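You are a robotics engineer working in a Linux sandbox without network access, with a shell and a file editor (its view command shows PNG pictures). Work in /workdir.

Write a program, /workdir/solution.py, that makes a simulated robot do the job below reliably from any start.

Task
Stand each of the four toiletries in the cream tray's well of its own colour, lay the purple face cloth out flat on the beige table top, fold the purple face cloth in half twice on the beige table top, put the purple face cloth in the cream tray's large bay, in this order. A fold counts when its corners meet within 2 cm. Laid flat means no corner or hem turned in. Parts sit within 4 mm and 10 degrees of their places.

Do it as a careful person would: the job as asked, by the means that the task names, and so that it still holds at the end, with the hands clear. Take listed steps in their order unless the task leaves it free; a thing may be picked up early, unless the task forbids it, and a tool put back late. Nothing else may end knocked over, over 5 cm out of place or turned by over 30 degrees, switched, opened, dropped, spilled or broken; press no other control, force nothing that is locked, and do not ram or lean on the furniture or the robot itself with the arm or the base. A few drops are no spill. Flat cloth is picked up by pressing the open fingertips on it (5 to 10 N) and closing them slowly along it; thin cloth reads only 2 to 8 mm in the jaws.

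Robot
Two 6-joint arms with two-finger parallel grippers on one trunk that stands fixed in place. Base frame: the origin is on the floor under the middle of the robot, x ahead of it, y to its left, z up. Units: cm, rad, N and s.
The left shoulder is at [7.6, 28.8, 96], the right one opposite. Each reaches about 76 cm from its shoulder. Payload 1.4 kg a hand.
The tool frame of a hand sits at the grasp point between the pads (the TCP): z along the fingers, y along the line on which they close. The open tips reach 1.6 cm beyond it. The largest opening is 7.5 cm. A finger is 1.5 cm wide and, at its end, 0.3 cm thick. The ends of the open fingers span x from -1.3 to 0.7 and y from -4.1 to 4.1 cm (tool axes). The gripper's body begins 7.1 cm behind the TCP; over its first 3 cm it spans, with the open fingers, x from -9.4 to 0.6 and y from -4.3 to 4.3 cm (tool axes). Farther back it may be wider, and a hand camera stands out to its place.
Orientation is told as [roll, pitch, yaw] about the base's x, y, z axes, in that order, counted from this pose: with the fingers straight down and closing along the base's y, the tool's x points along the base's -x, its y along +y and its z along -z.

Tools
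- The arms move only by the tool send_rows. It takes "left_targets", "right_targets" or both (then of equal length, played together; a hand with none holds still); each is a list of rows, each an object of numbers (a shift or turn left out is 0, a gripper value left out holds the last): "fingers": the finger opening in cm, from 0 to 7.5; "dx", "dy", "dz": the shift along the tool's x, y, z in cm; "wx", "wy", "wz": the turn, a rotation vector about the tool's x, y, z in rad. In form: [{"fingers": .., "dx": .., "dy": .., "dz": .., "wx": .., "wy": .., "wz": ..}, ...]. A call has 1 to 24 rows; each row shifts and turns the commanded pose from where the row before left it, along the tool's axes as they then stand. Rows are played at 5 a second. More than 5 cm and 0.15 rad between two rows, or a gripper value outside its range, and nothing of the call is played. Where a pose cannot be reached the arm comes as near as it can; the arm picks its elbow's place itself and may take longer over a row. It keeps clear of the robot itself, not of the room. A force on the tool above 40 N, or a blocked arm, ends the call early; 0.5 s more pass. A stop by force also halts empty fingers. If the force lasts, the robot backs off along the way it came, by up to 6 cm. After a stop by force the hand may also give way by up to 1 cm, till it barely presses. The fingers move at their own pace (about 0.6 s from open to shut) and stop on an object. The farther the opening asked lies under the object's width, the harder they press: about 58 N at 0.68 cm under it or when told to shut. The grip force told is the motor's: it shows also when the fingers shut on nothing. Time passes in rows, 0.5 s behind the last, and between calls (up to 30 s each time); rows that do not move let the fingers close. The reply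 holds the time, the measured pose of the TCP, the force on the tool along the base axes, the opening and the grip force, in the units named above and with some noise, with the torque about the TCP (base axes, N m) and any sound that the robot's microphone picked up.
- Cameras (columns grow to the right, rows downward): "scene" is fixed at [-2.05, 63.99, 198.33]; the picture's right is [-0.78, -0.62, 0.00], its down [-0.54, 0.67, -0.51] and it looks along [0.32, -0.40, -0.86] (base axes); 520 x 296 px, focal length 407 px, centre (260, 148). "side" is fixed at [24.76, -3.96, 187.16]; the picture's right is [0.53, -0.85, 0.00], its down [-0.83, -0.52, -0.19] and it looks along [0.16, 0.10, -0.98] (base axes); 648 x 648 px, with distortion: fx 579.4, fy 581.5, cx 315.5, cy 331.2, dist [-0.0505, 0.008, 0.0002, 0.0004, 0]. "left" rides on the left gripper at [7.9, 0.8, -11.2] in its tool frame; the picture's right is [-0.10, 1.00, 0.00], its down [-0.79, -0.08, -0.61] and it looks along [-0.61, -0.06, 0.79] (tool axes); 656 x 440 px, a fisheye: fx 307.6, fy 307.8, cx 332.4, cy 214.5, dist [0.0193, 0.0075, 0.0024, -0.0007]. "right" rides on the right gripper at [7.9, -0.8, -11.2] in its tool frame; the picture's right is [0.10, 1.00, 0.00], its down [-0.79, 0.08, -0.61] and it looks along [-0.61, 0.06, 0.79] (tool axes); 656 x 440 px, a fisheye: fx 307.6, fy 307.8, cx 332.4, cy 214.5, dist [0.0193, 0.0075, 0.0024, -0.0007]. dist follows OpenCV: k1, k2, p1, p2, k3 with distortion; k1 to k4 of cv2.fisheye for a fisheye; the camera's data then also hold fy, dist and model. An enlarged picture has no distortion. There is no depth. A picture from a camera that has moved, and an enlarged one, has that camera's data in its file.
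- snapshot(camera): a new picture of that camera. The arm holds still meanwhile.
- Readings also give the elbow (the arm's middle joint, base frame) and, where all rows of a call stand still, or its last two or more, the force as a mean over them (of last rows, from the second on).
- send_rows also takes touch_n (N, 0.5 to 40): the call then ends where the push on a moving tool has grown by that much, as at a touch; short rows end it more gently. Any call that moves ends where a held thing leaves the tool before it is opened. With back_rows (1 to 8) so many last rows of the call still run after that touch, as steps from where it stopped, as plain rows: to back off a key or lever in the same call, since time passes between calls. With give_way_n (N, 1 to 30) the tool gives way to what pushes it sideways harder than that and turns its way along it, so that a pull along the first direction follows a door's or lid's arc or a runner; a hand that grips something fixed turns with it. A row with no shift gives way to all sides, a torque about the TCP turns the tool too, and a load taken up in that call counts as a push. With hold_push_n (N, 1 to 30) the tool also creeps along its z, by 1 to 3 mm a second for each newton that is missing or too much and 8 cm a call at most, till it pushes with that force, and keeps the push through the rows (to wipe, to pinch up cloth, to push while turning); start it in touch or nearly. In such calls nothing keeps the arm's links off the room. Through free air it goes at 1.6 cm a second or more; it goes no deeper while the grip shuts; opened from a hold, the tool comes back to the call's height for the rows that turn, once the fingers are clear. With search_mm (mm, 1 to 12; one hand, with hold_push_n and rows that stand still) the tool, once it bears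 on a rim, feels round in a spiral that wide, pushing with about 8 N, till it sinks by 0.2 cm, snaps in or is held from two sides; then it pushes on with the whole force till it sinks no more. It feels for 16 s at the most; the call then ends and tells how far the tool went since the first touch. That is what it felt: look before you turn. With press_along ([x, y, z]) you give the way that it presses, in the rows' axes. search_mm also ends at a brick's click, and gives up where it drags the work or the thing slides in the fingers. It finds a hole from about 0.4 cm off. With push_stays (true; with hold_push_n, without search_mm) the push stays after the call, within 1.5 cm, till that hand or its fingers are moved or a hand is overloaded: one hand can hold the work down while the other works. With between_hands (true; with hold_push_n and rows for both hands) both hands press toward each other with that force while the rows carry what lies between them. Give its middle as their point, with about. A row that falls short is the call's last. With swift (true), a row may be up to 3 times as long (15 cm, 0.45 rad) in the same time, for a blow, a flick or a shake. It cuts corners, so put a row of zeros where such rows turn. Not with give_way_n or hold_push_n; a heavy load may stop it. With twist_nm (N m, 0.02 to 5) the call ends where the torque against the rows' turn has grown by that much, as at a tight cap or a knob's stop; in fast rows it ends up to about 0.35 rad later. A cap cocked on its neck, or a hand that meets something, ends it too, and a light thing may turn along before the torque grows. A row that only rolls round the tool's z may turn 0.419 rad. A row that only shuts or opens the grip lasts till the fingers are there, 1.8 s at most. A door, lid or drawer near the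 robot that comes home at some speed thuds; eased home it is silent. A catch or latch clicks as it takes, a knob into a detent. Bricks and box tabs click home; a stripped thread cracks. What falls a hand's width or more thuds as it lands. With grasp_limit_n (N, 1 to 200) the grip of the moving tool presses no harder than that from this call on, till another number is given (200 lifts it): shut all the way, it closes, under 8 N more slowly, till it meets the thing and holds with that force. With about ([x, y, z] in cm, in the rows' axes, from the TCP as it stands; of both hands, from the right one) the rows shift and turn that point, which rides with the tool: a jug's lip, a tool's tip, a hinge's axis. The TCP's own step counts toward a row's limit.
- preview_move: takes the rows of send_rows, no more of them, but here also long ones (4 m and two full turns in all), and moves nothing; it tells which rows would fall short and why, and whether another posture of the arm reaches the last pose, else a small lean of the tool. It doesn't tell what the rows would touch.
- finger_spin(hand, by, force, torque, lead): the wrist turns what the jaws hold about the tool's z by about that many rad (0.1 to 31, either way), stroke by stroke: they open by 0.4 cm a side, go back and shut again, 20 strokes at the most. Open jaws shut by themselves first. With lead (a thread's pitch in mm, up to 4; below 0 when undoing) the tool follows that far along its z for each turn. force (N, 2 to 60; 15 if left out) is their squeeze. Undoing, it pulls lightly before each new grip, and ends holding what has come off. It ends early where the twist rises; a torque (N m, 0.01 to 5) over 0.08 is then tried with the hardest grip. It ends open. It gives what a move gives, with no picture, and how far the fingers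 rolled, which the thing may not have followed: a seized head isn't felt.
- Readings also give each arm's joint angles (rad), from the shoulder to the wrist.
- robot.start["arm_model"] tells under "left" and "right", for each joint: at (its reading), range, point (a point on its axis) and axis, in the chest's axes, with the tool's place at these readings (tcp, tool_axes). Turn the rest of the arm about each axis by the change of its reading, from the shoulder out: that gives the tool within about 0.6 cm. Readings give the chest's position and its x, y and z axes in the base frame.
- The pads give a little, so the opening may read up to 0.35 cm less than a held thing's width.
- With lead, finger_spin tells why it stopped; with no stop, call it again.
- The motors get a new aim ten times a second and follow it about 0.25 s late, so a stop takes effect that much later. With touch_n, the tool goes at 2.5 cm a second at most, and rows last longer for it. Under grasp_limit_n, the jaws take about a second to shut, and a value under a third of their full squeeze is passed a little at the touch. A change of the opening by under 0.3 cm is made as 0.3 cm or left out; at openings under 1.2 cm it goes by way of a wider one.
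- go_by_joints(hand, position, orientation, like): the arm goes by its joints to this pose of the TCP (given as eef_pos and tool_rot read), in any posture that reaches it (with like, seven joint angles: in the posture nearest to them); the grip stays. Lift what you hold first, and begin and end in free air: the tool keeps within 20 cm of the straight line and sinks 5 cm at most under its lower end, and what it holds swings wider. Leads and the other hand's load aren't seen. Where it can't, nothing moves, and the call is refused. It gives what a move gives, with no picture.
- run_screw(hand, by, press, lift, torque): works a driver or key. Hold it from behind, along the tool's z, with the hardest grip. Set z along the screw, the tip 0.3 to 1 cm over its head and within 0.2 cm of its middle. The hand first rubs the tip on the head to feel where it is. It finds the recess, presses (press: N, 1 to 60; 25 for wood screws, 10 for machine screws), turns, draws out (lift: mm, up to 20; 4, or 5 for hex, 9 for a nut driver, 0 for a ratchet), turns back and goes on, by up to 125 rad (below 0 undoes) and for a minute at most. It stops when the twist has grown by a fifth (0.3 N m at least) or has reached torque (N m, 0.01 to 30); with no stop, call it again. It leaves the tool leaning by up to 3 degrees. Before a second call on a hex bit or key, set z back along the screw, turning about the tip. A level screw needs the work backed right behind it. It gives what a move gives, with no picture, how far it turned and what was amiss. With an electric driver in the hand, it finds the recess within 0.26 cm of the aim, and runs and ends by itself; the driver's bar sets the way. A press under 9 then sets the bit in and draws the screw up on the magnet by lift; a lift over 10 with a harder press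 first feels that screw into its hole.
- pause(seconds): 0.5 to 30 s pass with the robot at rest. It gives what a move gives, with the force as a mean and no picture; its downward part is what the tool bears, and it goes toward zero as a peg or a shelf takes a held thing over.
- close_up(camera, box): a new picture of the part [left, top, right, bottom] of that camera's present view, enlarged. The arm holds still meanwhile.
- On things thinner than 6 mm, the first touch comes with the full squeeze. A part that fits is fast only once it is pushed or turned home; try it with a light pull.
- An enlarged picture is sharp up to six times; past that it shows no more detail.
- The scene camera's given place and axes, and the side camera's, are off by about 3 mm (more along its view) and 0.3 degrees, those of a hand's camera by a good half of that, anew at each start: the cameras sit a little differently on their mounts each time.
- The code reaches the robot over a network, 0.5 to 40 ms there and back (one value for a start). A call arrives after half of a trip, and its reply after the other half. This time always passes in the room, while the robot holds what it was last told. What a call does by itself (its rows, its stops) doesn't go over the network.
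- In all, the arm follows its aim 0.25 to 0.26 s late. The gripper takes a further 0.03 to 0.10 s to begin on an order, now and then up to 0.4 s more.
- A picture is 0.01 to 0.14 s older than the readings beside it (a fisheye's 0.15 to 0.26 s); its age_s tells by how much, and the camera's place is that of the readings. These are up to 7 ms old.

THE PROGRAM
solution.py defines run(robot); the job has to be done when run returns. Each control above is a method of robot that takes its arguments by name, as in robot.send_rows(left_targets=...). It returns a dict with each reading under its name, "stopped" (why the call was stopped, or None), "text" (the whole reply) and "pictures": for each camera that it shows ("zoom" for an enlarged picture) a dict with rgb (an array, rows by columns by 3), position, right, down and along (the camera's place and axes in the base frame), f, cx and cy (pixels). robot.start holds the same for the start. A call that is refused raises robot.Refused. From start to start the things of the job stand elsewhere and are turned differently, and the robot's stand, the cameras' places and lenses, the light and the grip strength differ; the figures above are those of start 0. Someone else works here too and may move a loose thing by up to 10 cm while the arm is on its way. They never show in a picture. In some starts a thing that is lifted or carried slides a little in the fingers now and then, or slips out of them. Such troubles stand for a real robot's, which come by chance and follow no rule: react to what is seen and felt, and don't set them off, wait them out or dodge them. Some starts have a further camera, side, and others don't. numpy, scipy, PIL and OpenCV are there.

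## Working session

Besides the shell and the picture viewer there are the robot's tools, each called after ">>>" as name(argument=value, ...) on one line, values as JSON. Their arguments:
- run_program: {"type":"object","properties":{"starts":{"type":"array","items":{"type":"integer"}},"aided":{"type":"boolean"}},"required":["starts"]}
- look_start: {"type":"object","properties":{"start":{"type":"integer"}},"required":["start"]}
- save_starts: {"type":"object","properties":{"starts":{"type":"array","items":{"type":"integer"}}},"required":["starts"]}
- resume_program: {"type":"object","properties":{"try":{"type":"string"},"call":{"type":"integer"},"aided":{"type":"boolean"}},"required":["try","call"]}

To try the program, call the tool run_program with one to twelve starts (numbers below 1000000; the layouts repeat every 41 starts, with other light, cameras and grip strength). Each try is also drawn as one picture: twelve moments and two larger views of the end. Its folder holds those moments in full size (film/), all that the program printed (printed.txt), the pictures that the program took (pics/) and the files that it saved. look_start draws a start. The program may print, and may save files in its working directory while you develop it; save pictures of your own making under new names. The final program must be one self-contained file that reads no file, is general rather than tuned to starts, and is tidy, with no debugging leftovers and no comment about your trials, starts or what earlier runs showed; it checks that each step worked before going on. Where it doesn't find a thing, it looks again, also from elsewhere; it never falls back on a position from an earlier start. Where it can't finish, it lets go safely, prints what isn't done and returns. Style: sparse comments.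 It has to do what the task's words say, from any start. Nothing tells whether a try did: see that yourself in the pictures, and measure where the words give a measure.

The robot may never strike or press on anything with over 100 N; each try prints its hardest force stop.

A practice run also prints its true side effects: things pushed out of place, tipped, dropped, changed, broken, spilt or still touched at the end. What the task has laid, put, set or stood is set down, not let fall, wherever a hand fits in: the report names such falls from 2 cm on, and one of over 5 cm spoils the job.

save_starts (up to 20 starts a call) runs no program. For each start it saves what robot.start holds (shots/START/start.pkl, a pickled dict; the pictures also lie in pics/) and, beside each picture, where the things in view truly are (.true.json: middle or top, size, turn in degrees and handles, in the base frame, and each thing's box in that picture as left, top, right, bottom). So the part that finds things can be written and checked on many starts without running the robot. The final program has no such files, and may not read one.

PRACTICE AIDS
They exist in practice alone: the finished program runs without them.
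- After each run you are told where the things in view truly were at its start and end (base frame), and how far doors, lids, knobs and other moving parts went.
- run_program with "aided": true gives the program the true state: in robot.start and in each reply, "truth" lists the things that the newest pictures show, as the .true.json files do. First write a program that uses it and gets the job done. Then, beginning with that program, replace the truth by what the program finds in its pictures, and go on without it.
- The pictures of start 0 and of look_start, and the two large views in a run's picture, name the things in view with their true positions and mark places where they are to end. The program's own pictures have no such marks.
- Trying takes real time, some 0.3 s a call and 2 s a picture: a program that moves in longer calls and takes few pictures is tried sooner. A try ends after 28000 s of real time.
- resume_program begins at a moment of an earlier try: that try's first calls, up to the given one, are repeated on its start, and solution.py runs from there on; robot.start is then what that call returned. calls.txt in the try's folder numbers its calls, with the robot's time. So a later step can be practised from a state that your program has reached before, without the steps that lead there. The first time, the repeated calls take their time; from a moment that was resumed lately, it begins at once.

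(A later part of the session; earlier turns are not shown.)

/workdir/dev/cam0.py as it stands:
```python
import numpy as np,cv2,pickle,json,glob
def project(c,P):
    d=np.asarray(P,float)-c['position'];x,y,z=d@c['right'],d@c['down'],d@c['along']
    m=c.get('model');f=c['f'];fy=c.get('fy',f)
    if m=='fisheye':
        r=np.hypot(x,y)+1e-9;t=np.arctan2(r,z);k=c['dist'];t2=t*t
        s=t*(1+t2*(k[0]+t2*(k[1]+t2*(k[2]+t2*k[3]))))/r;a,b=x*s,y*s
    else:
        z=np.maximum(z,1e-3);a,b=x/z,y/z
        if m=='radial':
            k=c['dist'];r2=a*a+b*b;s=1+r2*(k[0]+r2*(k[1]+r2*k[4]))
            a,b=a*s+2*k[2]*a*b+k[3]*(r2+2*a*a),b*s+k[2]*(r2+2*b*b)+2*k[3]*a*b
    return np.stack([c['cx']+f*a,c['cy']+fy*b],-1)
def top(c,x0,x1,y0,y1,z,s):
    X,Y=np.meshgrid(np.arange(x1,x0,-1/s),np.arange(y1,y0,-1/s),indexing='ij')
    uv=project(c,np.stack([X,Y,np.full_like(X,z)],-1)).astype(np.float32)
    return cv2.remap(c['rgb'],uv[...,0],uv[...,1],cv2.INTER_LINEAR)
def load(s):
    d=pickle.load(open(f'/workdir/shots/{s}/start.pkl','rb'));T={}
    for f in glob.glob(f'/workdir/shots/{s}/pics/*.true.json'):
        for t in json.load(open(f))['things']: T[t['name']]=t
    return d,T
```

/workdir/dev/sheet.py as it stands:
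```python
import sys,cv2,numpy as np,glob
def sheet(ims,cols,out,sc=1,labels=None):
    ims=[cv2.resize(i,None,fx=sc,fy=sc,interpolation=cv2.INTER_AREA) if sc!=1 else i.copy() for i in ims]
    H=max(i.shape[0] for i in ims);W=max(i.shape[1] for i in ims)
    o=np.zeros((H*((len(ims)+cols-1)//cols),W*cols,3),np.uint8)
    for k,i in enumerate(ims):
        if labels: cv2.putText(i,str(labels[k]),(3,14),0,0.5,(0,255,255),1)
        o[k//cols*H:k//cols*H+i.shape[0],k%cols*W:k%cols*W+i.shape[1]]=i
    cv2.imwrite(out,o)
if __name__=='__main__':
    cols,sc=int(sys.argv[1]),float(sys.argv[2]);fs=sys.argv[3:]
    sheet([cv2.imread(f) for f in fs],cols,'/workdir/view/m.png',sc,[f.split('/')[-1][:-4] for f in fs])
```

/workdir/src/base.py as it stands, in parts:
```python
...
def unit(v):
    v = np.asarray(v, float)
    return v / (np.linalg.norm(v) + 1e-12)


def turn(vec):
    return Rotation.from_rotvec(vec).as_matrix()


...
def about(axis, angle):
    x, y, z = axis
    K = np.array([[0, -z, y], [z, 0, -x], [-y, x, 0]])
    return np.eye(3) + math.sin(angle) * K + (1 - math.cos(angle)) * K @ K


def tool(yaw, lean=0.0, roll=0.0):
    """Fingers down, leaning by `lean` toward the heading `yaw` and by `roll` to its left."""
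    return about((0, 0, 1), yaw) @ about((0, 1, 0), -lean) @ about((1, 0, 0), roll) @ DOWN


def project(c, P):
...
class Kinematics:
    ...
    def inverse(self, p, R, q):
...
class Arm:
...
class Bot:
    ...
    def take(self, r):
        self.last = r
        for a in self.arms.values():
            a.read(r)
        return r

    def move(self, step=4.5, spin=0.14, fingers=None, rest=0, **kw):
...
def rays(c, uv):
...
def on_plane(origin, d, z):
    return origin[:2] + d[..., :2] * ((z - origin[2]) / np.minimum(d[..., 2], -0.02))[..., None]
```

View /workdir/view/m.png

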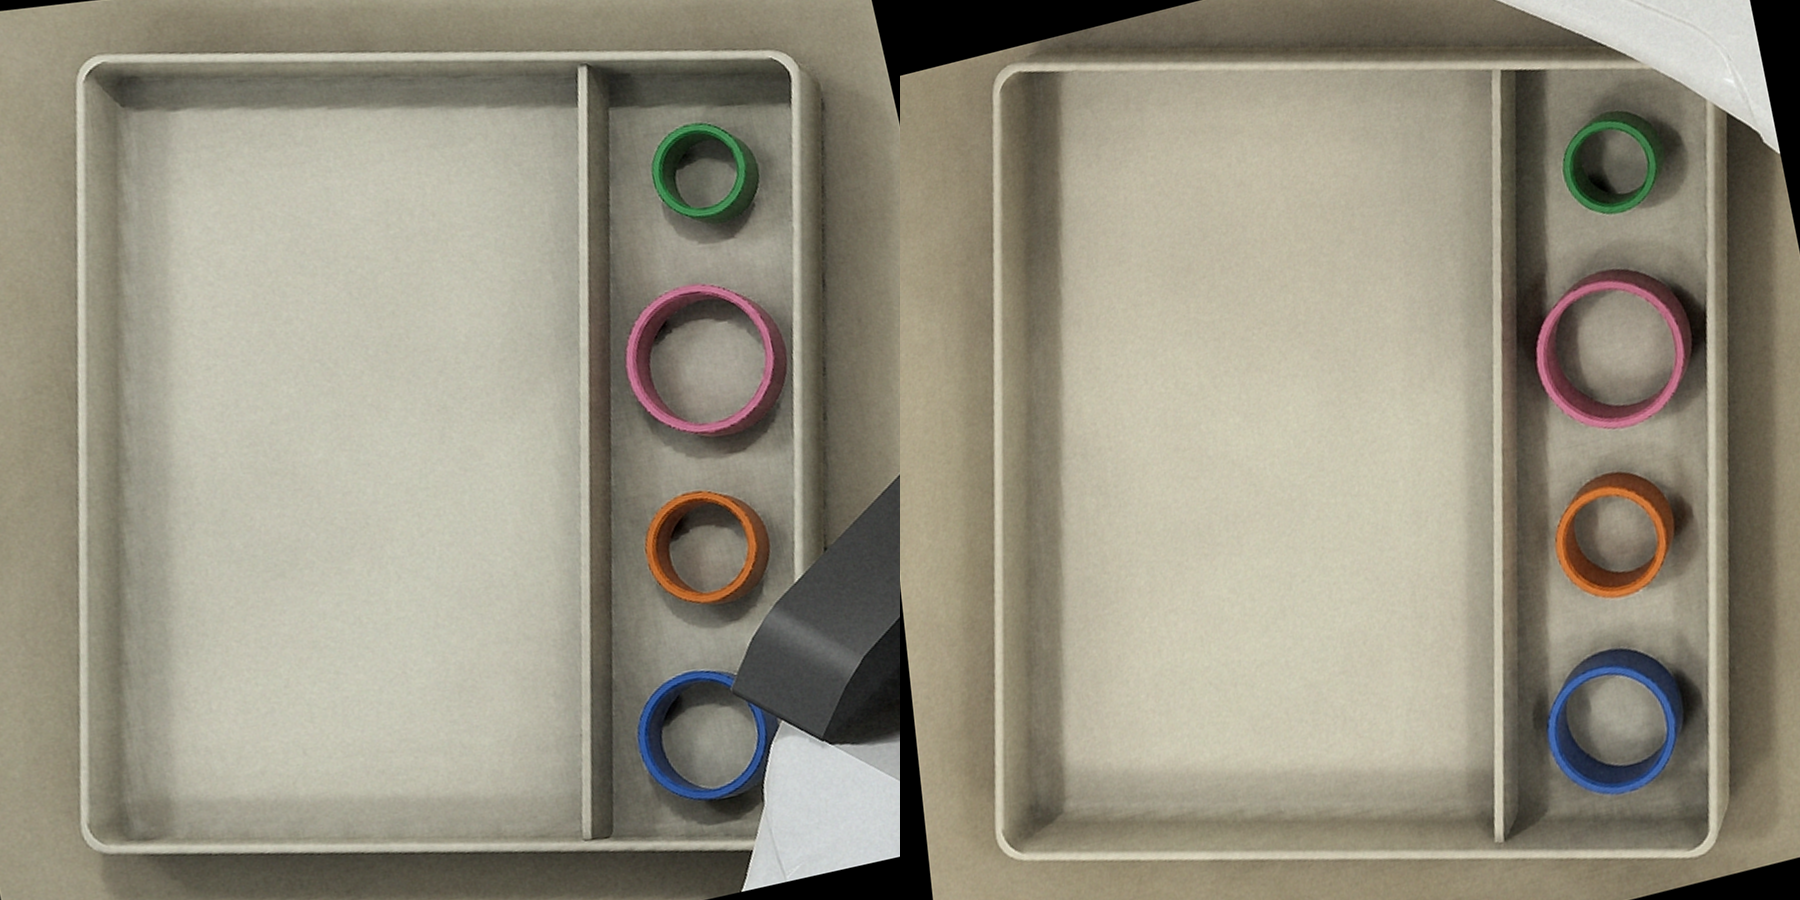

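```bash
cd /workdir; cat > dev/trayfit.py <<'E'
import sys,pickle;sys.path[:0]=['src','dev']
from base import *
from cam0 import load
from sheet import sheet
WELL=dict(green=(-11.55,1.4,(-1,1,0)),pink=(-3.85,2.5,(1,-1,0)),orange=(3.85,1.75,(1,0,-1)),blue=(11.55,2.1,(-1,0,1)))
ZR=76.2
def moved(c,x):
    R=turn(x[:3]);d=dict(c,position=c['position']+x[3:6])
    for k in('right','down','along'):d[k]=R@c[k]
    return d
def sample(img,uv):
    uv=(uv-.5).astype(np.float32);return cv2.remap(img,uv[...,0],uv[...,1],cv2.INTER_LINEAR,borderMode=cv2.BORDER_CONSTANT,borderValue=float('nan'))
def model(centre,yaw,cam):
    Rz=about((0,0,1),yaw);S=[]
    t=np.linspace(-1,1,24)
    for x in(-14.3,14.3,5.75): S.append((np.c_[t*0+x,t*14.5,t*0+77.5],np.tile([1.,0,0],(24,1)),None))
    for y in(-15.8,15.8): S.append((np.c_[t*13,t*0+y,t*0+77.5],np.tile([0.,1,0],(24,1)),None))
    S=[(P@Rz.T+[*centre[:2],0],N@Rz.T,w) for P,N,w in S]
    a=np.linspace(0,2*np.pi,32,endpoint=False);N=np.c_[np.cos(a),np.sin(a),a*0]
    for n,(y,r,w) in WELL.items():
        c=Rz@[10,y,ZR]+[*centre[:2],0]
        far=((c+N*r-cam)*N).sum(1)>0
        S.append(((c+N*(r+.52))[far],N[far],w));S.append(((c+N*(r+.14))[~far],-N[~far],w))
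    return S
def fit(c,centre,yaw,x0,ranges=(1.5,1,.6,.4,.3),show=None):
    img=cv2.GaussianBlur(c['rgb'].astype(np.float32),(0,0),.7);x=np.array(x0,float)
    for rg in ranges:
        cc=moved(c,x);Ps=[];Ns=[];U=[]
        o=np.arange(-rg-.5,rg+.5,.04)
        for P,N,w in model(centre,yaw,cc['position']):
            if not len(P):continue
            Q=P[:,None]+N[:,None]*o[:,None];v=sample(img,project(cc,Q))
            ok=np.isfinite(v).all((1,2))&(np.nan_to_num(v).max(2).min(1)>45)
            v=np.nan_to_num(v)
            if w is None:
                g=np.log(v.mean(2)+5);k=8;resp=np.minimum(g-np.roll(g,k,1),g-np.roll(g,-k,1))*.5+(2*g-np.roll(g,k,1)-np.roll(g,-k,1))*.25;thr=.03
                resp=ndimage.gaussian_filter1d(resp,2,axis=1)
            else:
                g=v@np.array(w,np.float32);resp=-ndimage.gaussian_filter1d(g,1.5,axis=1,order=1);thr=3
            resp[:,abs(o)>rg]=-9;i=resp.argmax(1);ok&=resp.max(1)>thr
            Ps.append(P[ok]);Ns.append(N[ok]);U.append(project(cc,Q[np.arange(len(P)),i])[ok])
        P,N,U=map(np.concatenate,(Ps,Ns,U))
        d0=rays(c,U)
        def res(x):
            d=d0@turn(x[:3]).T;o=c['position']+x[3:]
            return np.r_[((on_plane(o,d,P[:,2])-P[:,:2])*N[:,:2]).sum(1),x[:3]*.3,x[3:]*.02]
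        r=least_squares(res,x,loss='cauchy',f_scale=rg*.15);x=r.x
    if show is not None:
        im=c['rgb'][:,:,::-1].copy()
        for P,N,w in model(centre,yaw,c['position']):
            for u in project(moved(c,x),P):cv2.circle(im,tuple(u.astype(int)),1,(0,0,255),-1)
        show.append(im)
    return x,(abs(r.fun[:-6])<.08).sum(),len(P)
def best(c,centre,yaw,tcp,show=None,seeds=None):
    out=[]
    for a in seeds or [(0,0,0),(.05,0,0),(-.05,0,0),(0,.05,0),(0,-.05,0),(0,0,.06),(0,0,-.06)]:
        a=np.array(a,float);x0=np.r_[a,turn(a)@(c['position']-tcp)+tcp-c['position']]
        out.append(fit(c,centre,yaw,x0))
    x=max(out,key=lambda o:o[1])[0]
    return fit(c,centre,yaw,x,(.4,.3,.25),show)
if __name__=='__main__':
  show=[]
  for run in ('005_start4','005_start6'):
    L=pickle.load(open(f'runs/{run}/log.pkl','rb'));s=L['start'];T={t['name']:t for t in s['truth']}
    tr=T['cream shower kit tray'];a=Arm('left',s)
    for e in [dict(kind='left',pic=s['pictures']['left'],p=a.p,R=a.R,q=a.q)]+L['log']:
        if e['kind']!='left':continue
        c=e['pic'];x,n,m=best(c,tr['centre'],np.radians(tr['yaw']),e['p'],show)
        dt=turn(x[:3])@(e['p']-c['position'])+c['position']+x[3:]-e['p']
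        print(run,e['q'].round(2),'rot',np.degrees(x[:3]).round(1),'tool',np.degrees(e['R'].T@x[:3]).round(1),'dcam',x[3:].round(2),'dtcp',dt.round(2),n,m)
  sheet(show,5,'view/m.png',.58)
E
python3 dev/trayfit.py
```

```text
005_start4 [0.52 0.23 1.64 1.27 1.57 0.52] rot [-1.1  1.4  1.9] tool [ 1.1  1.4 -1.9] dcam [ 0.69 -0.01  0.69] dtcp [0.44 0.02 0.52] 173 15
005_start4 [-0.17  0.49  1.21  1.44  1.57 -0.17] rot [-1.5 -0.1  2.2] tool [ 1.4 -0.1 -2.2] dcam [ 0.16 -0.12 -0.13] dtcp [ 0.21 -0.11 -0.09] 137 14
005_start4 [-0.19  0.15  1.66  0.99  1.51 -0.18] rot [-1.7  0.1  1.5] tool [ 1.1  0.1 -2. ] dcam [ 0.17 -0.28 -0.14] dtcp [ 0.17 -0.23 -0.13] 60 15
005_start4 [-0.32 -0.45  2.27  0.65  1.37 -0.25] rot [-2.3  0.3  0.7] tool [ 1.3  0.3 -2. ] dcam [ 0.41 -0.13  0.02] dtcp [ 0.41 -0.12 -0.01] 59 15
005_start4 [-0.17  0.5   1.51  1.13  1.57 -0.17] rot [-1.5 -0.   2.2] tool [ 1.5 -0.  -2.2] dcam [ 0.19 -0.1  -0.15] dtcp [ 0.22 -0.08 -0.12] 127 15
005_start4 [-0.24  0.5   1.53  1.12  1.57  0.45] rot [-1.5 -0.2  1.7] tool [ 1.3  0.8 -1.7] dcam [ 0.28  0.2  -0.06] dtcp [ 0.19  0.09 -0.16] 120 12
005_start4 [-0.1   0.46  1.59  1.11  1.57 -0.79] rot [-1.8  0.8  2.2] tool [ 1.9 -0.6 -2.2] dcam [ 0.24  0.02 -0.23] dtcp [ 0.3  -0.12 -0.12] 128 15
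005_start4 [-0.07  0.34  1.68  1.14  1.57 -1.46] rot [-1.9  1.2  2.1] tool [ 1.6 -1.7 -2.1] dcam [ 0.14  0.18 -0.4 ] dtcp [ 0.2  -0.17 -0.14] 128 15
005_start4 [-0.25  0.26  1.8   0.74  1.84 -0.26] rot [-1.7 -0.2  1.4] tool [ 1.3  0.4 -1.8] dcam [ 0.28 -0.32 -0.13] dtcp [ 0.23 -0.31 -0.19] 101 14
005_start4 [-0.12  0.26  1.8   0.87  1.2  -0.13] rot [-1.4  0.5  2. ] tool [ 0.9 -0.3 -2.3] dcam [ 0.22 -0.23 -0.09] dtcp [ 0.31 -0.08 -0.06] 66 14
005_start4 [-0.16  0.42  1.23  1.14  1.52 -0.15] rot [-1.7  0.9  1.6] tool [ 1.   0.9 -2.1] dcam [ 0.61 -0.26  0.08] dtcp [ 0.51 -0.18 -0.06] 44 14
005_start4 [-0.24 -0.09  1.62  1.09  1.46 -0.2 ] rot [-1.9  0.1  1.2] tool [ 1.   0.1 -2. ] dcam [ 0.35 -0.17  0.17] dtcp [ 0.35 -0.1   0.17] 46 14
005_start4 [-0.17  0.48  1.22  1.44  1.57 -0.18] rot [-1.6  0.   2.2] tool [ 1.6 -0.  -2.2] dcam [ 0.21 -0.   -0.13] dtcp [ 0.25 -0.01 -0.1 ] 129 15
005_start6 [0.62 0.41 1.41 1.32 1.57 0.62] rot [ 1.5 -1.4 -3. ] tool [-1.5 -1.4  3. ] dcam [-0.03  0.29 -0.48] dtcp [ 0.19  0.16 -0.31] 143 15
005_start6 [0.05 0.65 0.94 1.19 1.59 0.05] rot [ 3.   0.8 -1.4] tool [-2.3  0.8  2.3] dcam [ 0.86 -0.33 -0.31] dtcp [ 0.74 -0.19 -0.49] 61 14
005_start6 [ 0.08 -0.    1.94  0.51  1.62  0.06] rot [ 2.3  0.6 -1. ] tool [-1.1  0.6  2.3] dcam [0.6  0.34 0.22] dtcp [0.54 0.25 0.04] 65 15
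005_start6 [ 0.14  0.93  0.7   1.5   1.57 -1.25] rot [ 1.5 -0.2 -2.6] tool [-0.5  1.4  2.6] dcam [ 0.78 -0.39  0.35] dtcp [ 0.47 -0.13  0.15] 156 13
005_start6 [ 0.    0.75  1.06  1.07  1.92 -0.  ] rot [ 1.2  1.  -2.2] tool [-0.6  0.1  2.6] dcam [0.34 0.4  0.3 ] dtcp [0.3  0.18 0.18] 98 15
005_start6 [0.09 0.74 1.07 1.03 1.25 0.09] rot [ 1.6 -1.3 -1.9] tool [-1.  -0.4  2.5] dcam [ 0.32  0.41 -0.42] dtcp [ 0.34  0.28 -0.32] 69 15
005_start6 [0.06 0.39 1.08 1.16 1.6  0.05] rot [ 2.9  1.  -1.2] tool [-1.9  1.   2.5] dcam [ 1.12 -0.34 -0.37] dtcp [ 1.   -0.31 -0.63] 30 15
```

View /workdir/view/m.png

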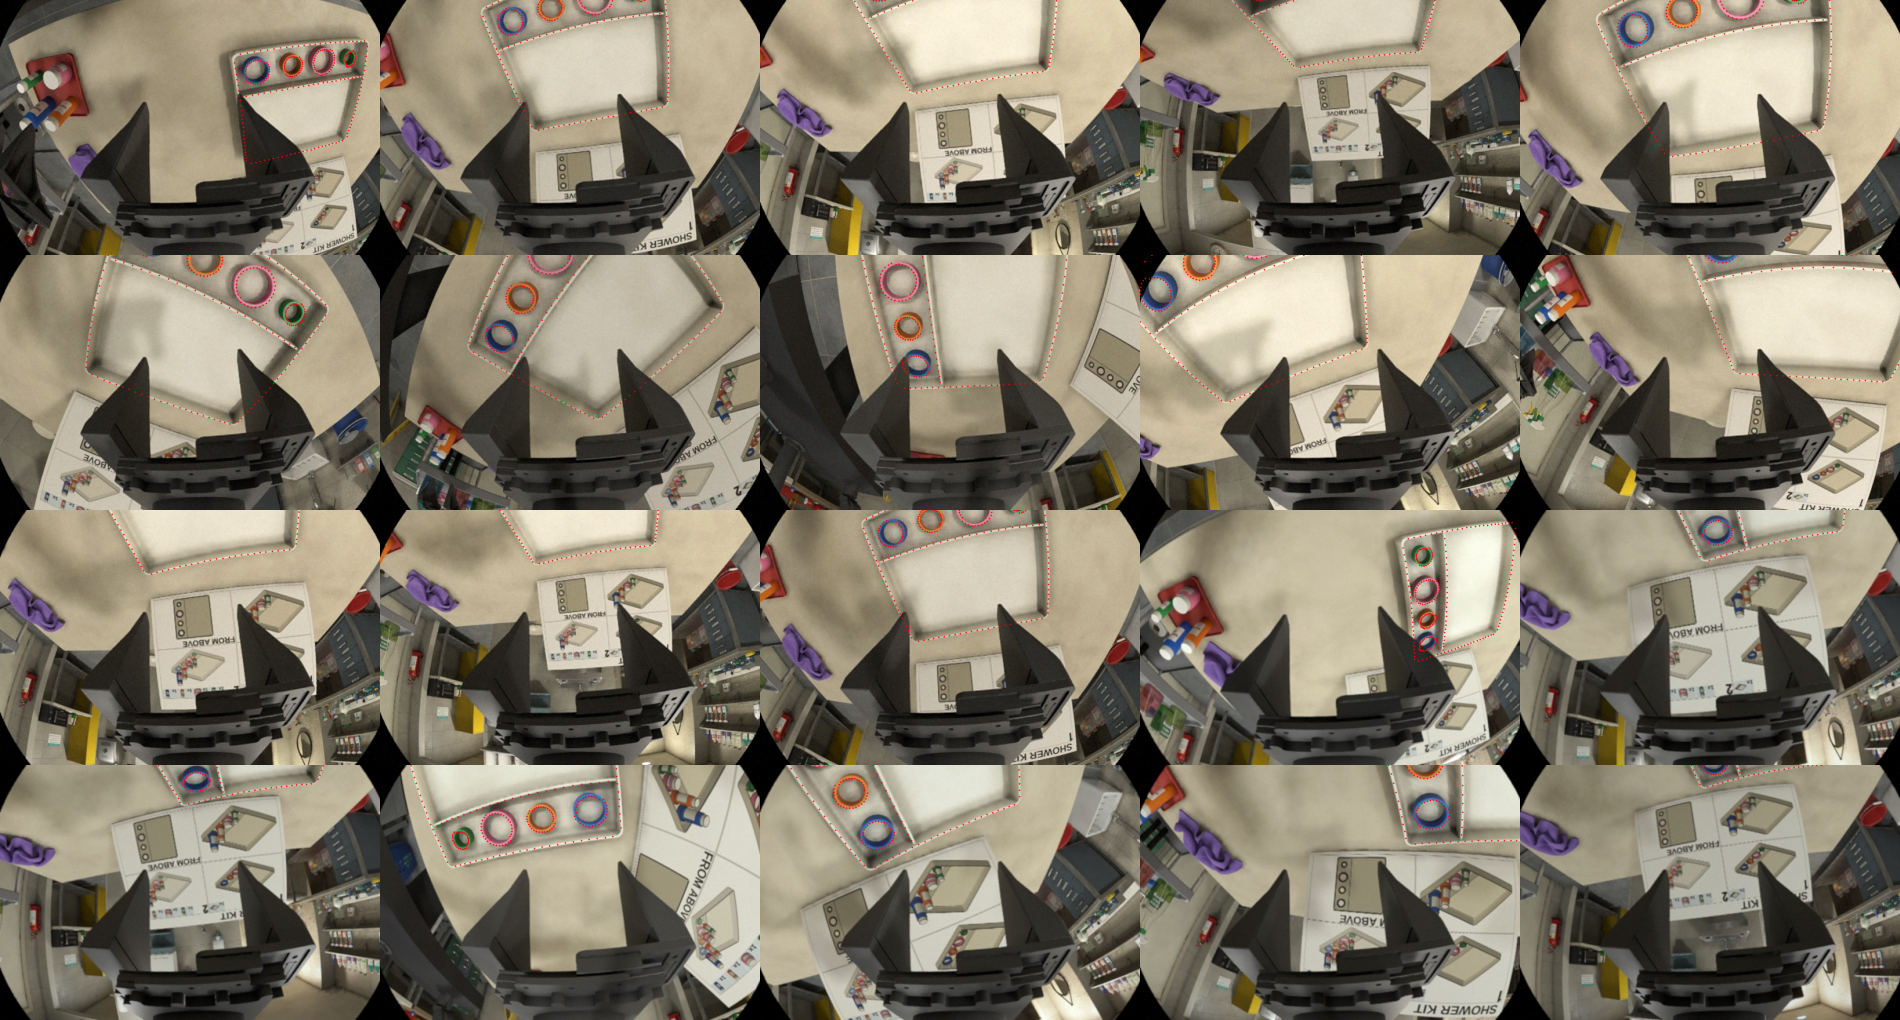

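```bash
cd /workdir; cat > src/expc.py <<'E'
import pickle,time
D=np.radians
TIP=np.array([0.,0,1.6])
class X(Bot):
    def __init__(s,robot):
        super().__init__(robot);s.s=robot.start;s.t0=time.time();s.k=0;s.T={t['name']:t for t in robot.start['truth']}
        s.cams={n:c for n,c in robot.start['pictures'].items() if n in('scene','side')}
    def cloth(s,r=None):
        r=r or s.last
        for t in r.get('truth',[]): s.T[t['name']]=t
        return s.T['purple face cloth']
    def zoom(s,cam,p,w,tag=''):
        c=s.cams[cam];u,v=project(c,p);r=c['f']*w/np.linalg.norm(np.array(p)-c['position'])
        H,W=c['rgb'].shape[:2];ru=r*W/H
        z=s.robot.close_up(camera=cam,box=[int(max(0,u-ru)),int(max(0,v-r)),int(min(W,u+ru)),int(min(H,v+r))])
        s.cloth(z);s.save(z['pictures']['zoom']['rgb'],tag+cam)
    def snap(s,cam,tag=''):
        z=s.robot.snapshot(camera=cam);s.cloth(z);s.save(z['pictures'][cam]['rgb'],tag+cam);return z['pictures'][cam]
    def save(s,rgb,tag):
        s.k+=1;cv2.imwrite(f'e{s.k:02d}_{tag}.png',rgb[:,:,::-1])
    def say(s,tag,*names):
        c=s.cloth()
        print(tag,'t',s.last['time_s'],round(time.time()-s.t0),[(n,s.arms[n].p.round(1).tolist(),s.arms[n].opening,s.arms[n].force.round(0).tolist()) for n in names],{k:v for k,v in c.items() if k not in('name','corners','box','centre')},flush=True)
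    def head(s,n,p):
        d=np.array(p[:2])-s.arms[n].kin.base;return math.atan2(d[1],d[0])
    def at(s,tip,R): return (np.array(tip,float)-R@TIP,R)
    def pinch(s,n,p,R,width,push=7,rows=8):
        a=s.arms[n]
        s.move(**{n:s.at([p[0],p[1],80],R)},fingers=width)
        s.move(**{n:s.at([p[0],p[1],75.3],R)},step=2.5)
        s.say('pre',n)
        dn=list(map(float,R.T@[0,0,-1]))
        r=s.take(s.robot.send_rows(**{n+'_targets':[{}]*5},hold_push_n=push,press_along=dn))
        print(r['text'].split('chest axes')[-1][60:]);s.say('pressed',n)
        r=s.take(s.robot.send_rows(**{n+'_targets':[{'fingers':float(f)} for f in np.linspace(width,0,rows+1)[1:]]+[{}]*2},hold_push_n=push,press_along=dn))
        print(r['text'].split('chest axes')[-1][60:]);s.say('shut',n)
        a.aim=(a.p,a.aim[1])
E
cat > src/exp2.py <<'E'
def run(robot):
    b=X(robot);L,R=b.arms['left'],b.arms['right']
    c=np.array(b.cloth()['own_corners']);k=c[3]
    variant=0 if b.T['cream shower kit tray']['centre'][1]>43 else 1
    inward=unit((np.array(b.cloth()['centre'])-k)*[1,1,0])
    p=k+inward*2.5
    b.move(left=(np.array([32,18,92.]),tool(D(-50),D(25))),right=(np.array([p[0]-3,p[1],95.]),tool(b.head('right',p),D(10))))
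    b.zoom('side',b.cloth()['centre'],20,'init')
    Rt=tool(b.head('right',p),D(10)) if variant==0 else tool(b.head('right',p)+D(-70),0,D(10))
    b.move(right=b.at([p[0],p[1],90],Rt))
    b.pinch('right',p if variant==0 else k+inward*1.5,Rt,4.0)
    b.snap('right','shut');b.zoom('side',p,10,'shut')
    b.move(right=b.at([p[0],p[1],82],Rt),step=2);b.snap('right','lift');b.snap('left','lift');b.say('lift','right')
    b.move(right=b.at([p[0]+3,p[1]+3,95],tool(b.head('right',p),D(25))),step=3)
    g=np.array([50,p[1]+18,120.])
    b.move(right=b.at(g,tool(b.head('right',g),D(65))),step=3,rest=4);b.snap('left','hang');b.zoom('scene',g-[0,0,20],28,'hang');b.say('hang','right')
    g=np.array([56,p[1]+18,112.])
    b.move(right=b.at(g,tool(b.head('right',g),D(55))),step=3,rest=2)
    g=np.array([45,p[1]+18,92.])
    b.move(right=b.at(g,tool(b.head('right',g),D(20))),step=2);b.snap('left','lay');b.say('lay','right')
    g=np.array([28,p[1]+18,76.])
    b.move(right=b.at(g,tool(b.head('right',g),D(0))),step=2);b.snap('right','lay');b.say('lay','right')
    b.move(right=R.aim,fingers=4,rest=3)
    b.move(right=b.at([20,-10,95],tool(0,0)),left=(np.array([22,25,96.]),tool(0,0)));b.zoom('side',g+[20,0,0],24,'end');b.say('end','right')
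E
cat src/base.py src/expc.py src/exp2.py > solution.py
```

```text
(no output)
```

>>> run_program(starts=[20,11], aided=true)

```text
start 20: the program ran to its end; ended at 26 s after 24 calls; force stops 0; side effects: none; picture: runs/006_start20/film.png
truly, at the start (base frame, cm): cream shower kit tray middle [46.9, 44.2, 75.7], turned -87.0 degrees; shower gel bottle middle [36.2, -20.5, 79.8], turned -99.0 degrees; shampoo bottle middle [37.4, -12.6, 79.3], turned -99.0 degrees; hand cream jar middle [29.5, -11.4, 76.9], turned -99.0 degrees; deodorant stick middle [28.3, -19.3, 78.1], turned -99.0 degrees; purple face cloth middle [64.7, -14.4, 75.9], its own corners [[64.6, -13.1, 74.3], [75.8, -9.4, 74.3], [60.3, -25.3, 74.3], [50.9, -8.8, 74.4]], 35% lying open; beige table top top [59.5, 28.0, 74.0], turned -90.0 degrees; cream tray's large bay top [46.7, 48.5, 74.4], turned -87.0 degrees; red toiletry tray middle [32.9, -15.9, 74.6], turned -99.0 degrees
truly, at the end (base frame, cm): cream shower kit tray middle [46.9, 44.2, 75.7], turned -87.0 degrees; shower gel bottle middle [36.2, -20.5, 79.8], turned -99.0 degrees; shampoo bottle middle [37.4, -12.6, 79.3], turned -99.0 degrees; hand cream jar middle [29.5, -11.4, 76.9], turned -99.0 degrees; deodorant stick middle [28.3, -19.3, 78.1], turned -99.0 degrees; purple face cloth middle [64.4, -14.2, 75.8], its own corners [[64.7, -12.9, 74.3], [76.4, -9.9, 74.3], [59.1, -24.9, 74.3], [50.5, -7.5, 74.4]], 37% lying open; beige table top top [59.5, 28.0, 74.0], turned -90.0 degrees; cream tray's large bay top [46.7, 48.5, 74.4], turned -87.0 degrees; red toiletry tray middle [32.9, -15.9, 74.6], turned -99.0 degrees
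truly, parts that move: sanitiser trigger turns from 0 (shut) to 20 (open) degrees: -0 at the start, -0 to -0 on the way, -0 at the end; glass cleaner trigger turns from 0 (shut) to 20 (open) degrees: -0 at the start, -0 to -0 on the way, -0 at the end; bathroom cleaner trigger turns from 0 (shut) to 20 (open) degrees: -0 at the start, -0 to -0 on the way, -0 at the end
STOP None [('right hand out of reach, approached as far as the arm can', 'row 7 (row 7: joint 4 at its end (1 is at the shoulder); short by 1.2 cm and 0.017 rad)')]
STOP None [('right hand out of reach, approached as far as the arm can', 'row 1 (row 1: joint 4 at its end (1 is at the shoulder); short by 1.0 cm and 0.0 rad)')]
pre t 5.1 13 [('right', [53.3, -9.7, 77.4], 4.0, [1.0, 1.0, 1.0])] {'top_z': 79.3, 'own_corners': [[64.6, -13.1, 74.3], [75.8, -9.4, 74.3], [60.3, -25.3, 74.3], [50.9, -8.8, 74.4]], 'lies_open': 0.35}

pressed t 6.7 21 [('right', [53.3, -9.7, 76.7], 4.0, [1.0, 1.0, 3.0])] {'top_z': 79.3, 'own_corners': [[64.6, -13.1, 74.3], [75.8, -9.4, 74.3], [60.3, -25.3, 74.3], [50.9, -8.8, 74.4]], 'lies_open': 0.35}

shut t 9.6 37 [('right', [53.7, -9.8, 76.4], 0.0, [-1.0, -0.0, 7.0])] {'top_z': 79.2, 'own_corners': [[64.7, -12.9, 74.3], [76.4, -9.9, 74.3], [59.0, -24.8, 74.3], [51.5, -7.2, 74.5]], 'lies_open': 0.36}
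lift t 11.1 52 [('right', [52.5, -10.2, 80.5], 0.0, [-4.0, -2.0, -2.0])] {'top_z': 79.2, 'own_corners': [[64.7, -12.9, 74.3], [76.4, -9.9, 74.3], [59.1, -24.9, 74.3], [50.5, -7.5, 74.4]], 'lies_open': 0.37}
hang t 16.1 65 [('right', [48.6, 7.0, 117.9], 0.0, [1.0, 1.0, 1.0])] {'top_z': 79.2, 'own_corners': [[64.7, -12.9, 74.3], [76.4, -9.9, 74.3], [59.1, -24.9, 74.3], [50.5, -7.5, 74.4]], 'lies_open': 0.37}
STOP None [('right hand out of reach, approached as far as the arm can', 'row 4 (row 4: the arm is stretched; short by 2.0 cm and 0.035 rad)')]
STOP None [('right hand out of reach, approached as far as the arm can', "row 8 (row 8: the arm can't take that pose from this posture; short by 0.8 cm and 0.035 rad)")]
lay t 19.7 74 [('right', [46.9, 7.5, 98.6], 0.0, [1.0, 0.0, 0.0])] {'top_z': 79.2, 'own_corners': [[64.7, -12.9, 74.3], [76.4, -9.9, 74.3], [59.1, -24.9, 74.3], [50.5, -7.5, 74.4]], 'lies_open': 0.37}
STOP None [('right hand out of reach, approached as far as the arm can', 'row 10 (row 10: the arm would meet the other arm; short by 1.9 cm and 0.035 rad)')]
lay t 22.3 82 [('right', [35.6, 7.7, 86.2], 0.0, [0.0, -0.0, -0.0])] {'top_z': 79.2, 'own_corners': [[64.7, -12.9, 74.3], [76.4, -9.9, 74.3], [59.1, -24.9, 74.3], [50.5, -7.5, 74.4]], 'lies_open': 0.37}
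end t 25.8 91 [('right', [20.3, -9.9, 96.8], 4.0, [3.0, 4.0, 2.0])] {'top_z': 79.2, 'own_corners': [[64.7, -12.9, 74.3], [76.4, -9.9, 74.3], [59.1, -24.9, 74.3], [50.5, -7.5, 74.4]], 'lies_open': 0.37}

start 11: the program ran to its end; ended at 40 s after 24 calls; force stops 0; side effects: none; picture: runs/006_start11/film.png
truly, at the start (base frame, cm): cream shower kit tray middle [48.0, 39.6, 75.7], turned 6.0 degrees; shower gel bottle middle [39.3, -31.5, 79.8], turned -101.0 degrees; shampoo bottle middle [40.9, -23.6, 79.3], turned -101.0 degrees; hand cream jar middle [33.1, -22.1, 76.9], turned -101.0 degrees; deodorant stick middle [31.5, -29.9, 78.1], turned -101.0 degrees; purple face cloth middle [64.1, -28.3, 75.8], its own corners [[64.4, -27.1, 74.2], [75.4, -22.6, 74.3], [61.1, -39.6, 73.5], [48.7, -23.3, 74.4]], 38% lying open; beige table top top [64.5, 23.0, 74.0], turned -90.0 degrees; cream tray's large bay top [43.7, 39.2, 74.4], turned 6.0 degrees; red toiletry tray middle [36.2, -26.8, 74.6], turned -101.0 degrees; glass cleaner trigger middle [44.4, -53.6, 108.2], turned to -0.0 degrees (shut 0.0, open 20.0); glass cleaner spray middle [47.8, -54.0, 99.0], turned -6.0 degrees
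truly, at the end (base frame, cm): cream shower kit tray middle [48.0, 39.6, 75.7], turned 6.0 degrees; shower gel bottle middle [39.3, -31.5, 79.8], turned -101.0 degrees; shampoo bottle middle [40.9, -23.6, 79.3], turned -101.0 degrees; hand cream jar middle [33.1, -22.1, 76.9], turned -101.0 degrees; deodorant stick middle [31.5, -29.9, 78.1], turned -101.0 degrees; purple face cloth middle [43.3, -6.6, 75.1], its own corners [[44.0, -11.7, 74.3], [57.6, -3.6, 74.6], [36.6, -12.0, 74.7], [29.7, -13.0, 74.3]], 43% lying open; beige table top top [64.5, 23.0, 74.0], turned -90.0 degrees; cream tray's large bay top [43.7, 39.2, 74.4], turned 6.0 degrees; red toiletry tray middle [36.2, -26.8, 74.6], turned -101.0 degrees
truly, parts that move: glass cleaner trigger turns from 0 (shut) to 20 (open) degrees: -0 at the start, -0 to -0 on the way, -0 at the end; sanitiser trigger turns from 0 (shut) to 20 (open) degrees: -0 at the start, -0 to -0 on the way, -0 at the end; bathroom cleaner trigger turns from 0 (shut) to 20 (open) degrees: -0 at the start, -0 to -0 on the way, -0 at the end
pre t 6.5 16 [('right', [50.2, -23.9, 76.9], 4.0, [-2.0, -1.0, 3.0])] {'top_z': 78.9, 'own_corners': [[64.4, -27.1, 74.2], [75.4, -22.6, 74.3], [61.2, -39.6, 73.5], [48.7, -23.3, 74.4]], 'lies_open': 0.38}

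pressed t 8.0 23 [('right', [50.2, -23.7, 76.2], 4.0, [-2.0, -0.0, 5.0])] {'top_z': 78.9, 'own_corners': [[64.4, -27.1, 74.2], [75.4, -22.6, 74.3], [61.2, -39.6, 73.5], [48.7, -23.3, 74.3]], 'lies_open': 0.38}
, 1.0]]
shut t 21.1 89 [('right', [51.4, -23.3, 75.8], 0.22, [-3.0, -1.0, 10.0])] {'top_z': 78.9, 'own_corners': [[64.4, -27.1, 74.3], [75.4, -22.7, 74.3], [61.3, -39.6, 73.4], [51.1, -22.3, 74.1]], 'lies_open': 0.37}
lift t 22.6 108 [('right', [49.4, -24.2, 80.6], 0.19, [-2.0, 1.0, -3.0])] {'top_z': 80.8, 'own_corners': [[64.3, -26.9, 74.3], [76.2, -23.4, 74.3], [59.0, -39.9, 73.7], [47.0, -23.0, 74.9]], 'lies_open': 0.4}
hang t 28.6 144 [('right', [47.2, -7.5, 117.0], 0.19, [-1.0, -1.0, -3.0])] {'top_z': 119.2, 'own_corners': [[51.4, -9.0, 89.9], [53.7, -5.5, 85.5], [44.4, -7.3, 103.3], [46.0, -8.4, 113.6]], 'lies_open': 0.14}
lay t 33.1 170 [('right', [43.4, -7.0, 91.1], 0.19, [-0.0, -0.0, 2.0])] {'top_z': 92.1, 'own_corners': [[47.5, -10.5, 74.3], [59.9, -7.2, 74.6], [41.1, -8.4, 76.3], [42.5, -9.3, 87.0]], 'lies_open': 0.23}
lay t 36.1 192 [('right', [27.5, -6.5, 75.7], 0.15, [3.0, 3.0, 3.0])] {'top_z': 77.5, 'own_corners': [[44.0, -11.7, 74.3], [57.6, -3.6, 74.6], [36.6, -11.9, 75.1], [29.5, -11.9, 75.2]], 'lies_open': 0.42}
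end t 40.2 210 [('right', [18.4, -10.5, 93.7], 3.97, [4.0, 3.0, 2.0])] {'top_z': 77.5, 'own_corners': [[44.0, -11.7, 74.3], [57.6, -3.6, 74.6], [36.6, -12.0, 74.7], [29.7, -13.0, 74.3]], 'lies_open': 0.43}
```

```bash
cd /workdir; python3 dev/sheet.py 4 0.72 runs/006_start20/e*.png runs/006_start11/e*.png
```

```text
(no output)
```

View /workdir/view/m.png

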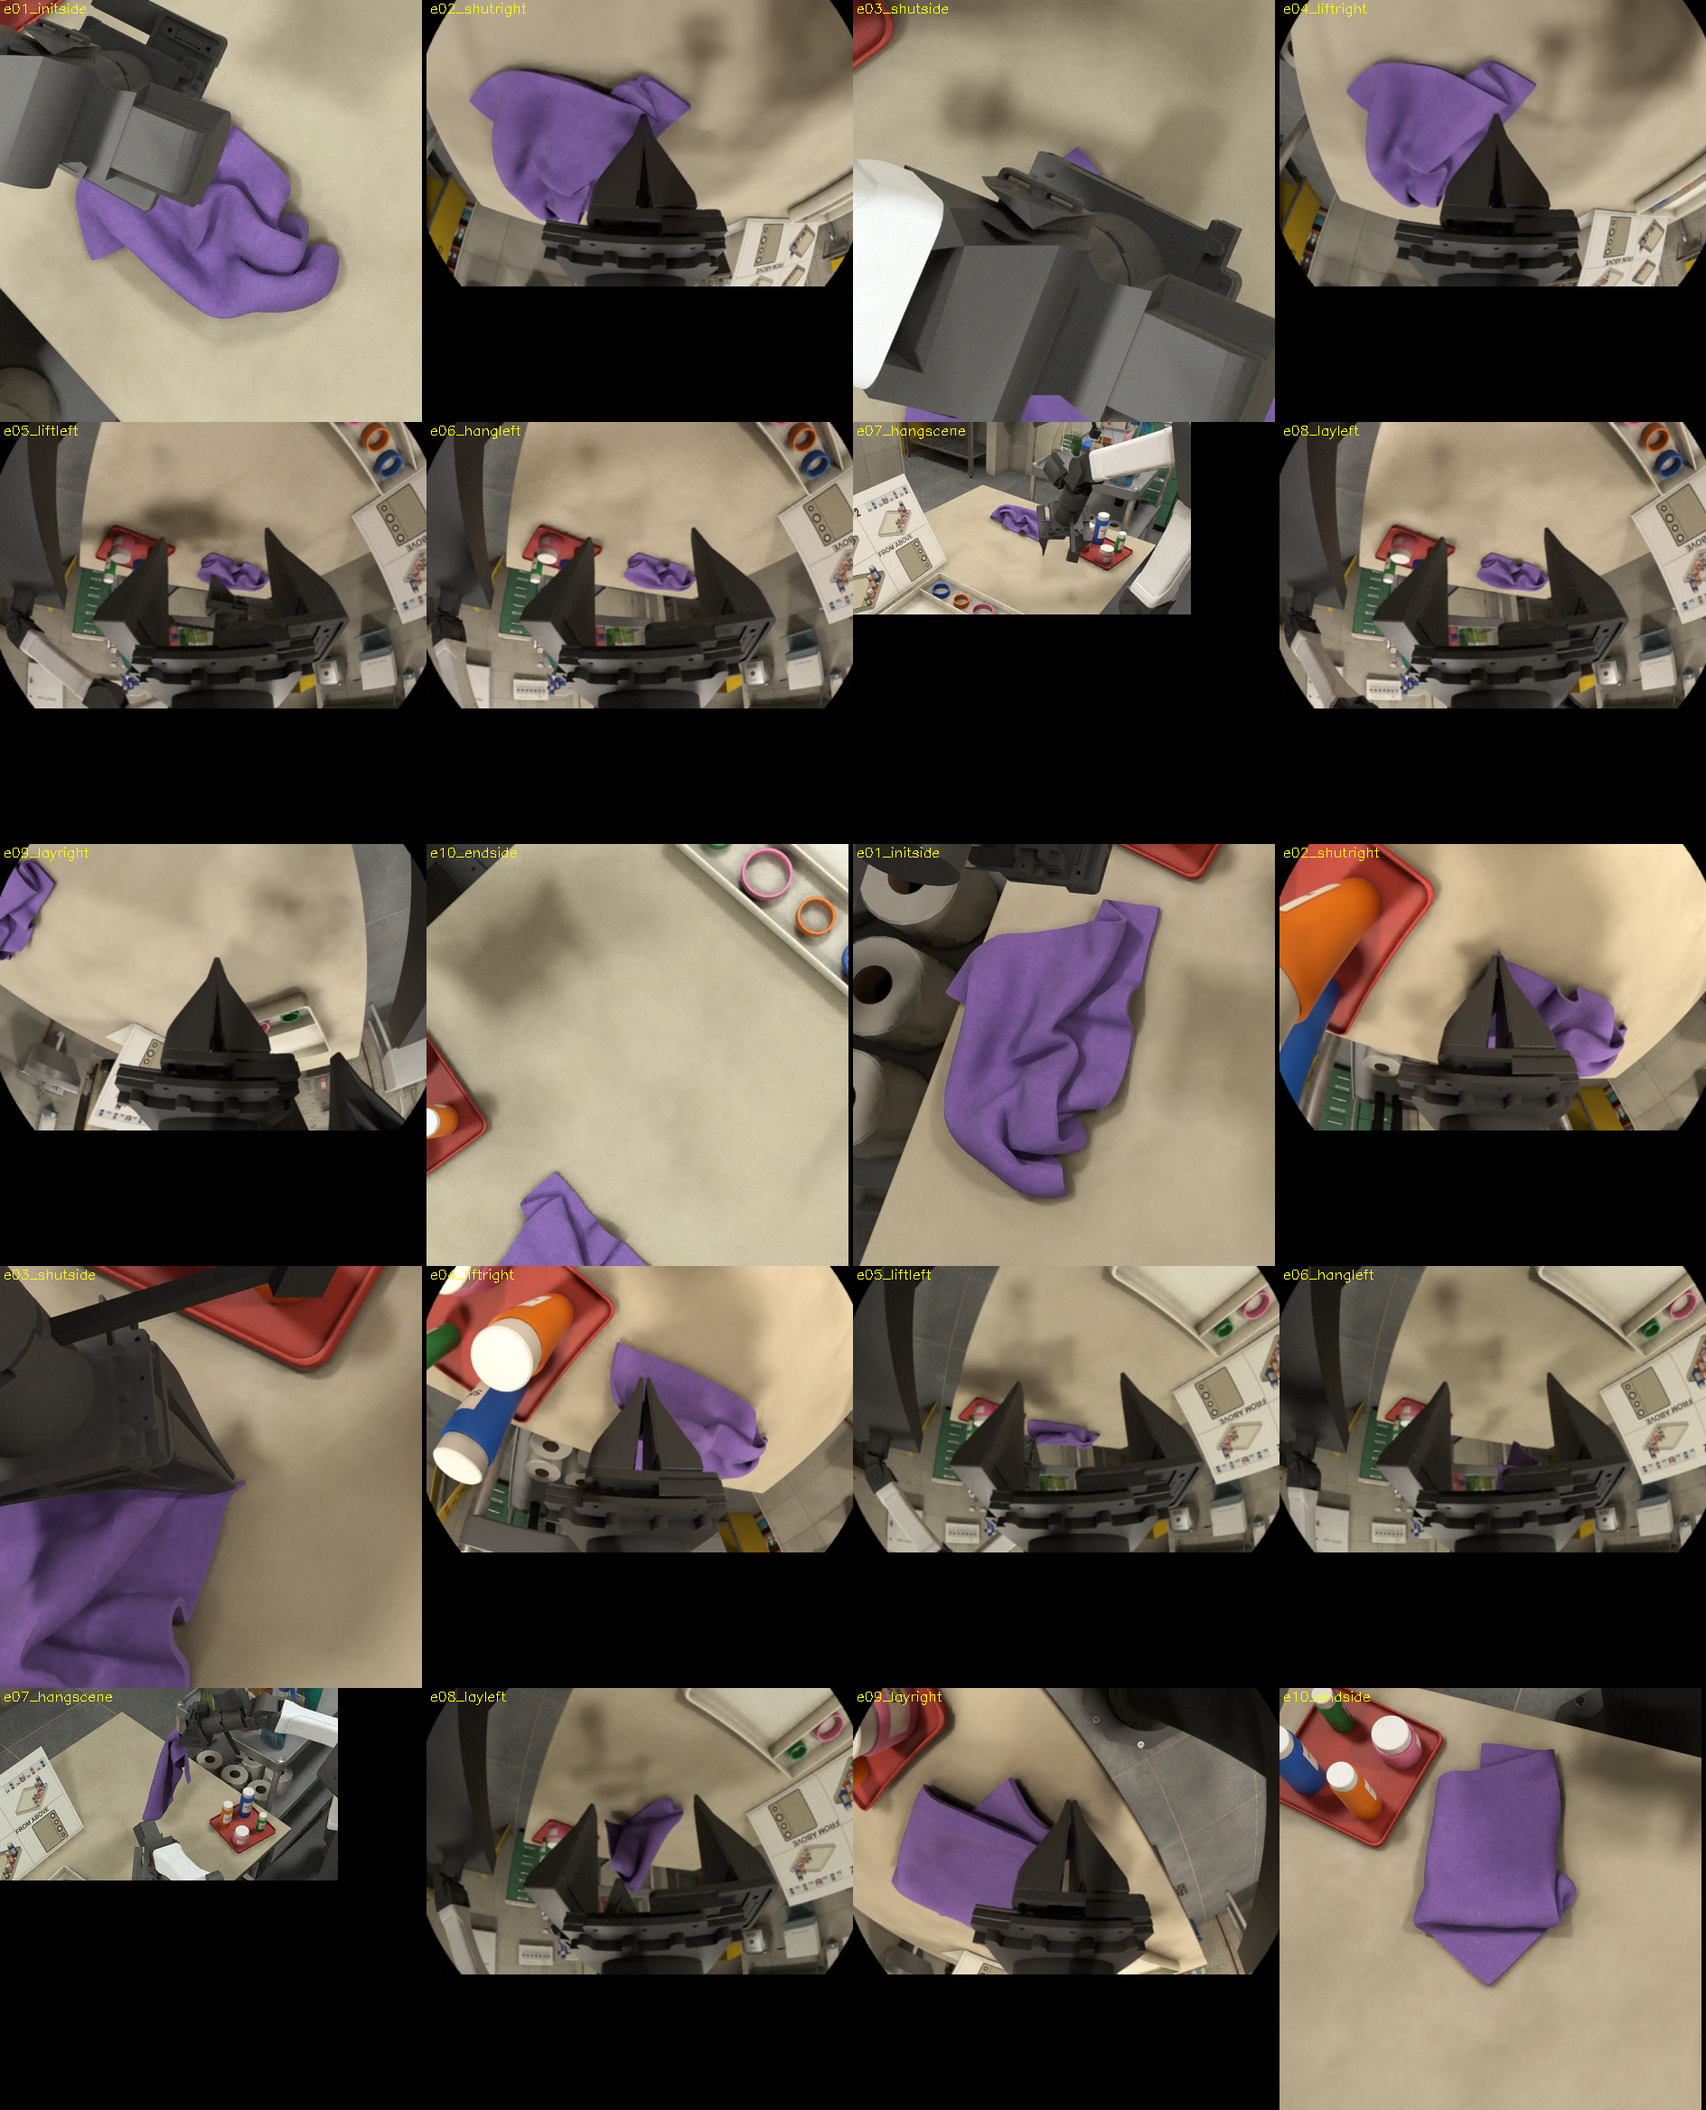

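```bash
cd /workdir; cat > src/exp3.py <<'E'
import pickle,time
D=np.radians
def run(robot):
    b=Bot(robot); s=robot.start
    T={t['name']:t for t in s['truth']}
    log=[];t0=time.time();print('T0',t0)
    tray=np.array(T['cream shower kit tray']['centre'])
    caps=np.mean([T[n]['centre'] for n in ('shower gel bottle','shampoo bottle','hand cream jar','deodorant stick') if n in T],0)
    L,R=b.arms['left'],b.arms['right']
    def look(**g):
        G={}
        for n,(x,y,z,yaw,lean,roll) in g.items():
            a=b.arms[n];p=np.array([x,y,z],float);Rt=tool(D(yaw),D(lean),D(roll))
            if a.kin.inverse(p,Rt,a.q)[1]>0.03:G[n]=(p,Rt)
            else: print('skip',n,g[n])
        if not G:return
        b.move(rest=1,**G)
        for n in G:
            a=b.arms[n];r=robot.snapshot(camera=n)
            for t in r['truth']:T[t['name']]=t
            log.append(dict(kind=n,pic=r['pictures'][n],p=a.p,R=a.R,q=a.q,aim=G[n],F=a.force))
    def zoom(cam,p,w):
        c=s['pictures'][cam];u,v=project(c,p);r=c['f']*w/np.linalg.norm(np.array(p)-c['position'])
        H,W=c['rgb'].shape[:2];ru=r*W/H
        z=robot.close_up(camera=cam,box=[int(max(0,u-ru)),int(max(0,v-r)),int(min(W,u+ru)),int(min(H,v+r))])
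        for t in z['truth']:T[t['name']]=t
        log.append(dict(kind='zoom',pic=z['pictures']['zoom']))
    b.move(right=(np.array([22,-30,97.]),tool(0,0)),left=(np.array([25,25,97.]),tool(0,0)))
    look(left=(20,45,98,0,0,0),right=(20,-24,98,20,0,0))
    log.append(dict(kind='scene',pic=robot.snapshot(camera='scene')['pictures']['scene']))
    zoom('scene',tray,19);zoom('scene',caps,14);zoom('scene',T['purple face cloth']['centre'],18)
    tx,ty=tray[:2];cx,cy=caps[:2]
    look(left=(tx-10,ty,98,0,0,0),right=(cx-6,cy,98,0,0,0))
    look(left=(tx-4,ty+5,90,35,0,0),right=(cx,cy+4,95,50,0,0))
    look(left=(tx-4,ty-6,95,-55,0,0),right=(cx+8,cy+8,96,-35,0,0))
    look(left=(tx-16,ty,92,0,20,0),right=(cx+12,cy+10,94,10,15,-15))
    look(left=(tx-12,ty+6,96,0,10,-20),right=(38,0,96,80,0,0))
    look(left=(22,45,98,0,0,0),right=(36,8,92,50,15,0))
    look(right=(20,-24,98,20,0,0))
    look(left=(30,5,97,-10,0,0))
    look(left=(45,8,90,-10,15,0))
    look(left=(40,5,94,-70,0,0))
    pickle.dump(dict(log=log,start=s,T=T),open('log.pkl','wb'));print('T1',time.time())
E
cat src/base.py src/exp3.py > solution.py
```

```text
(no output)
```

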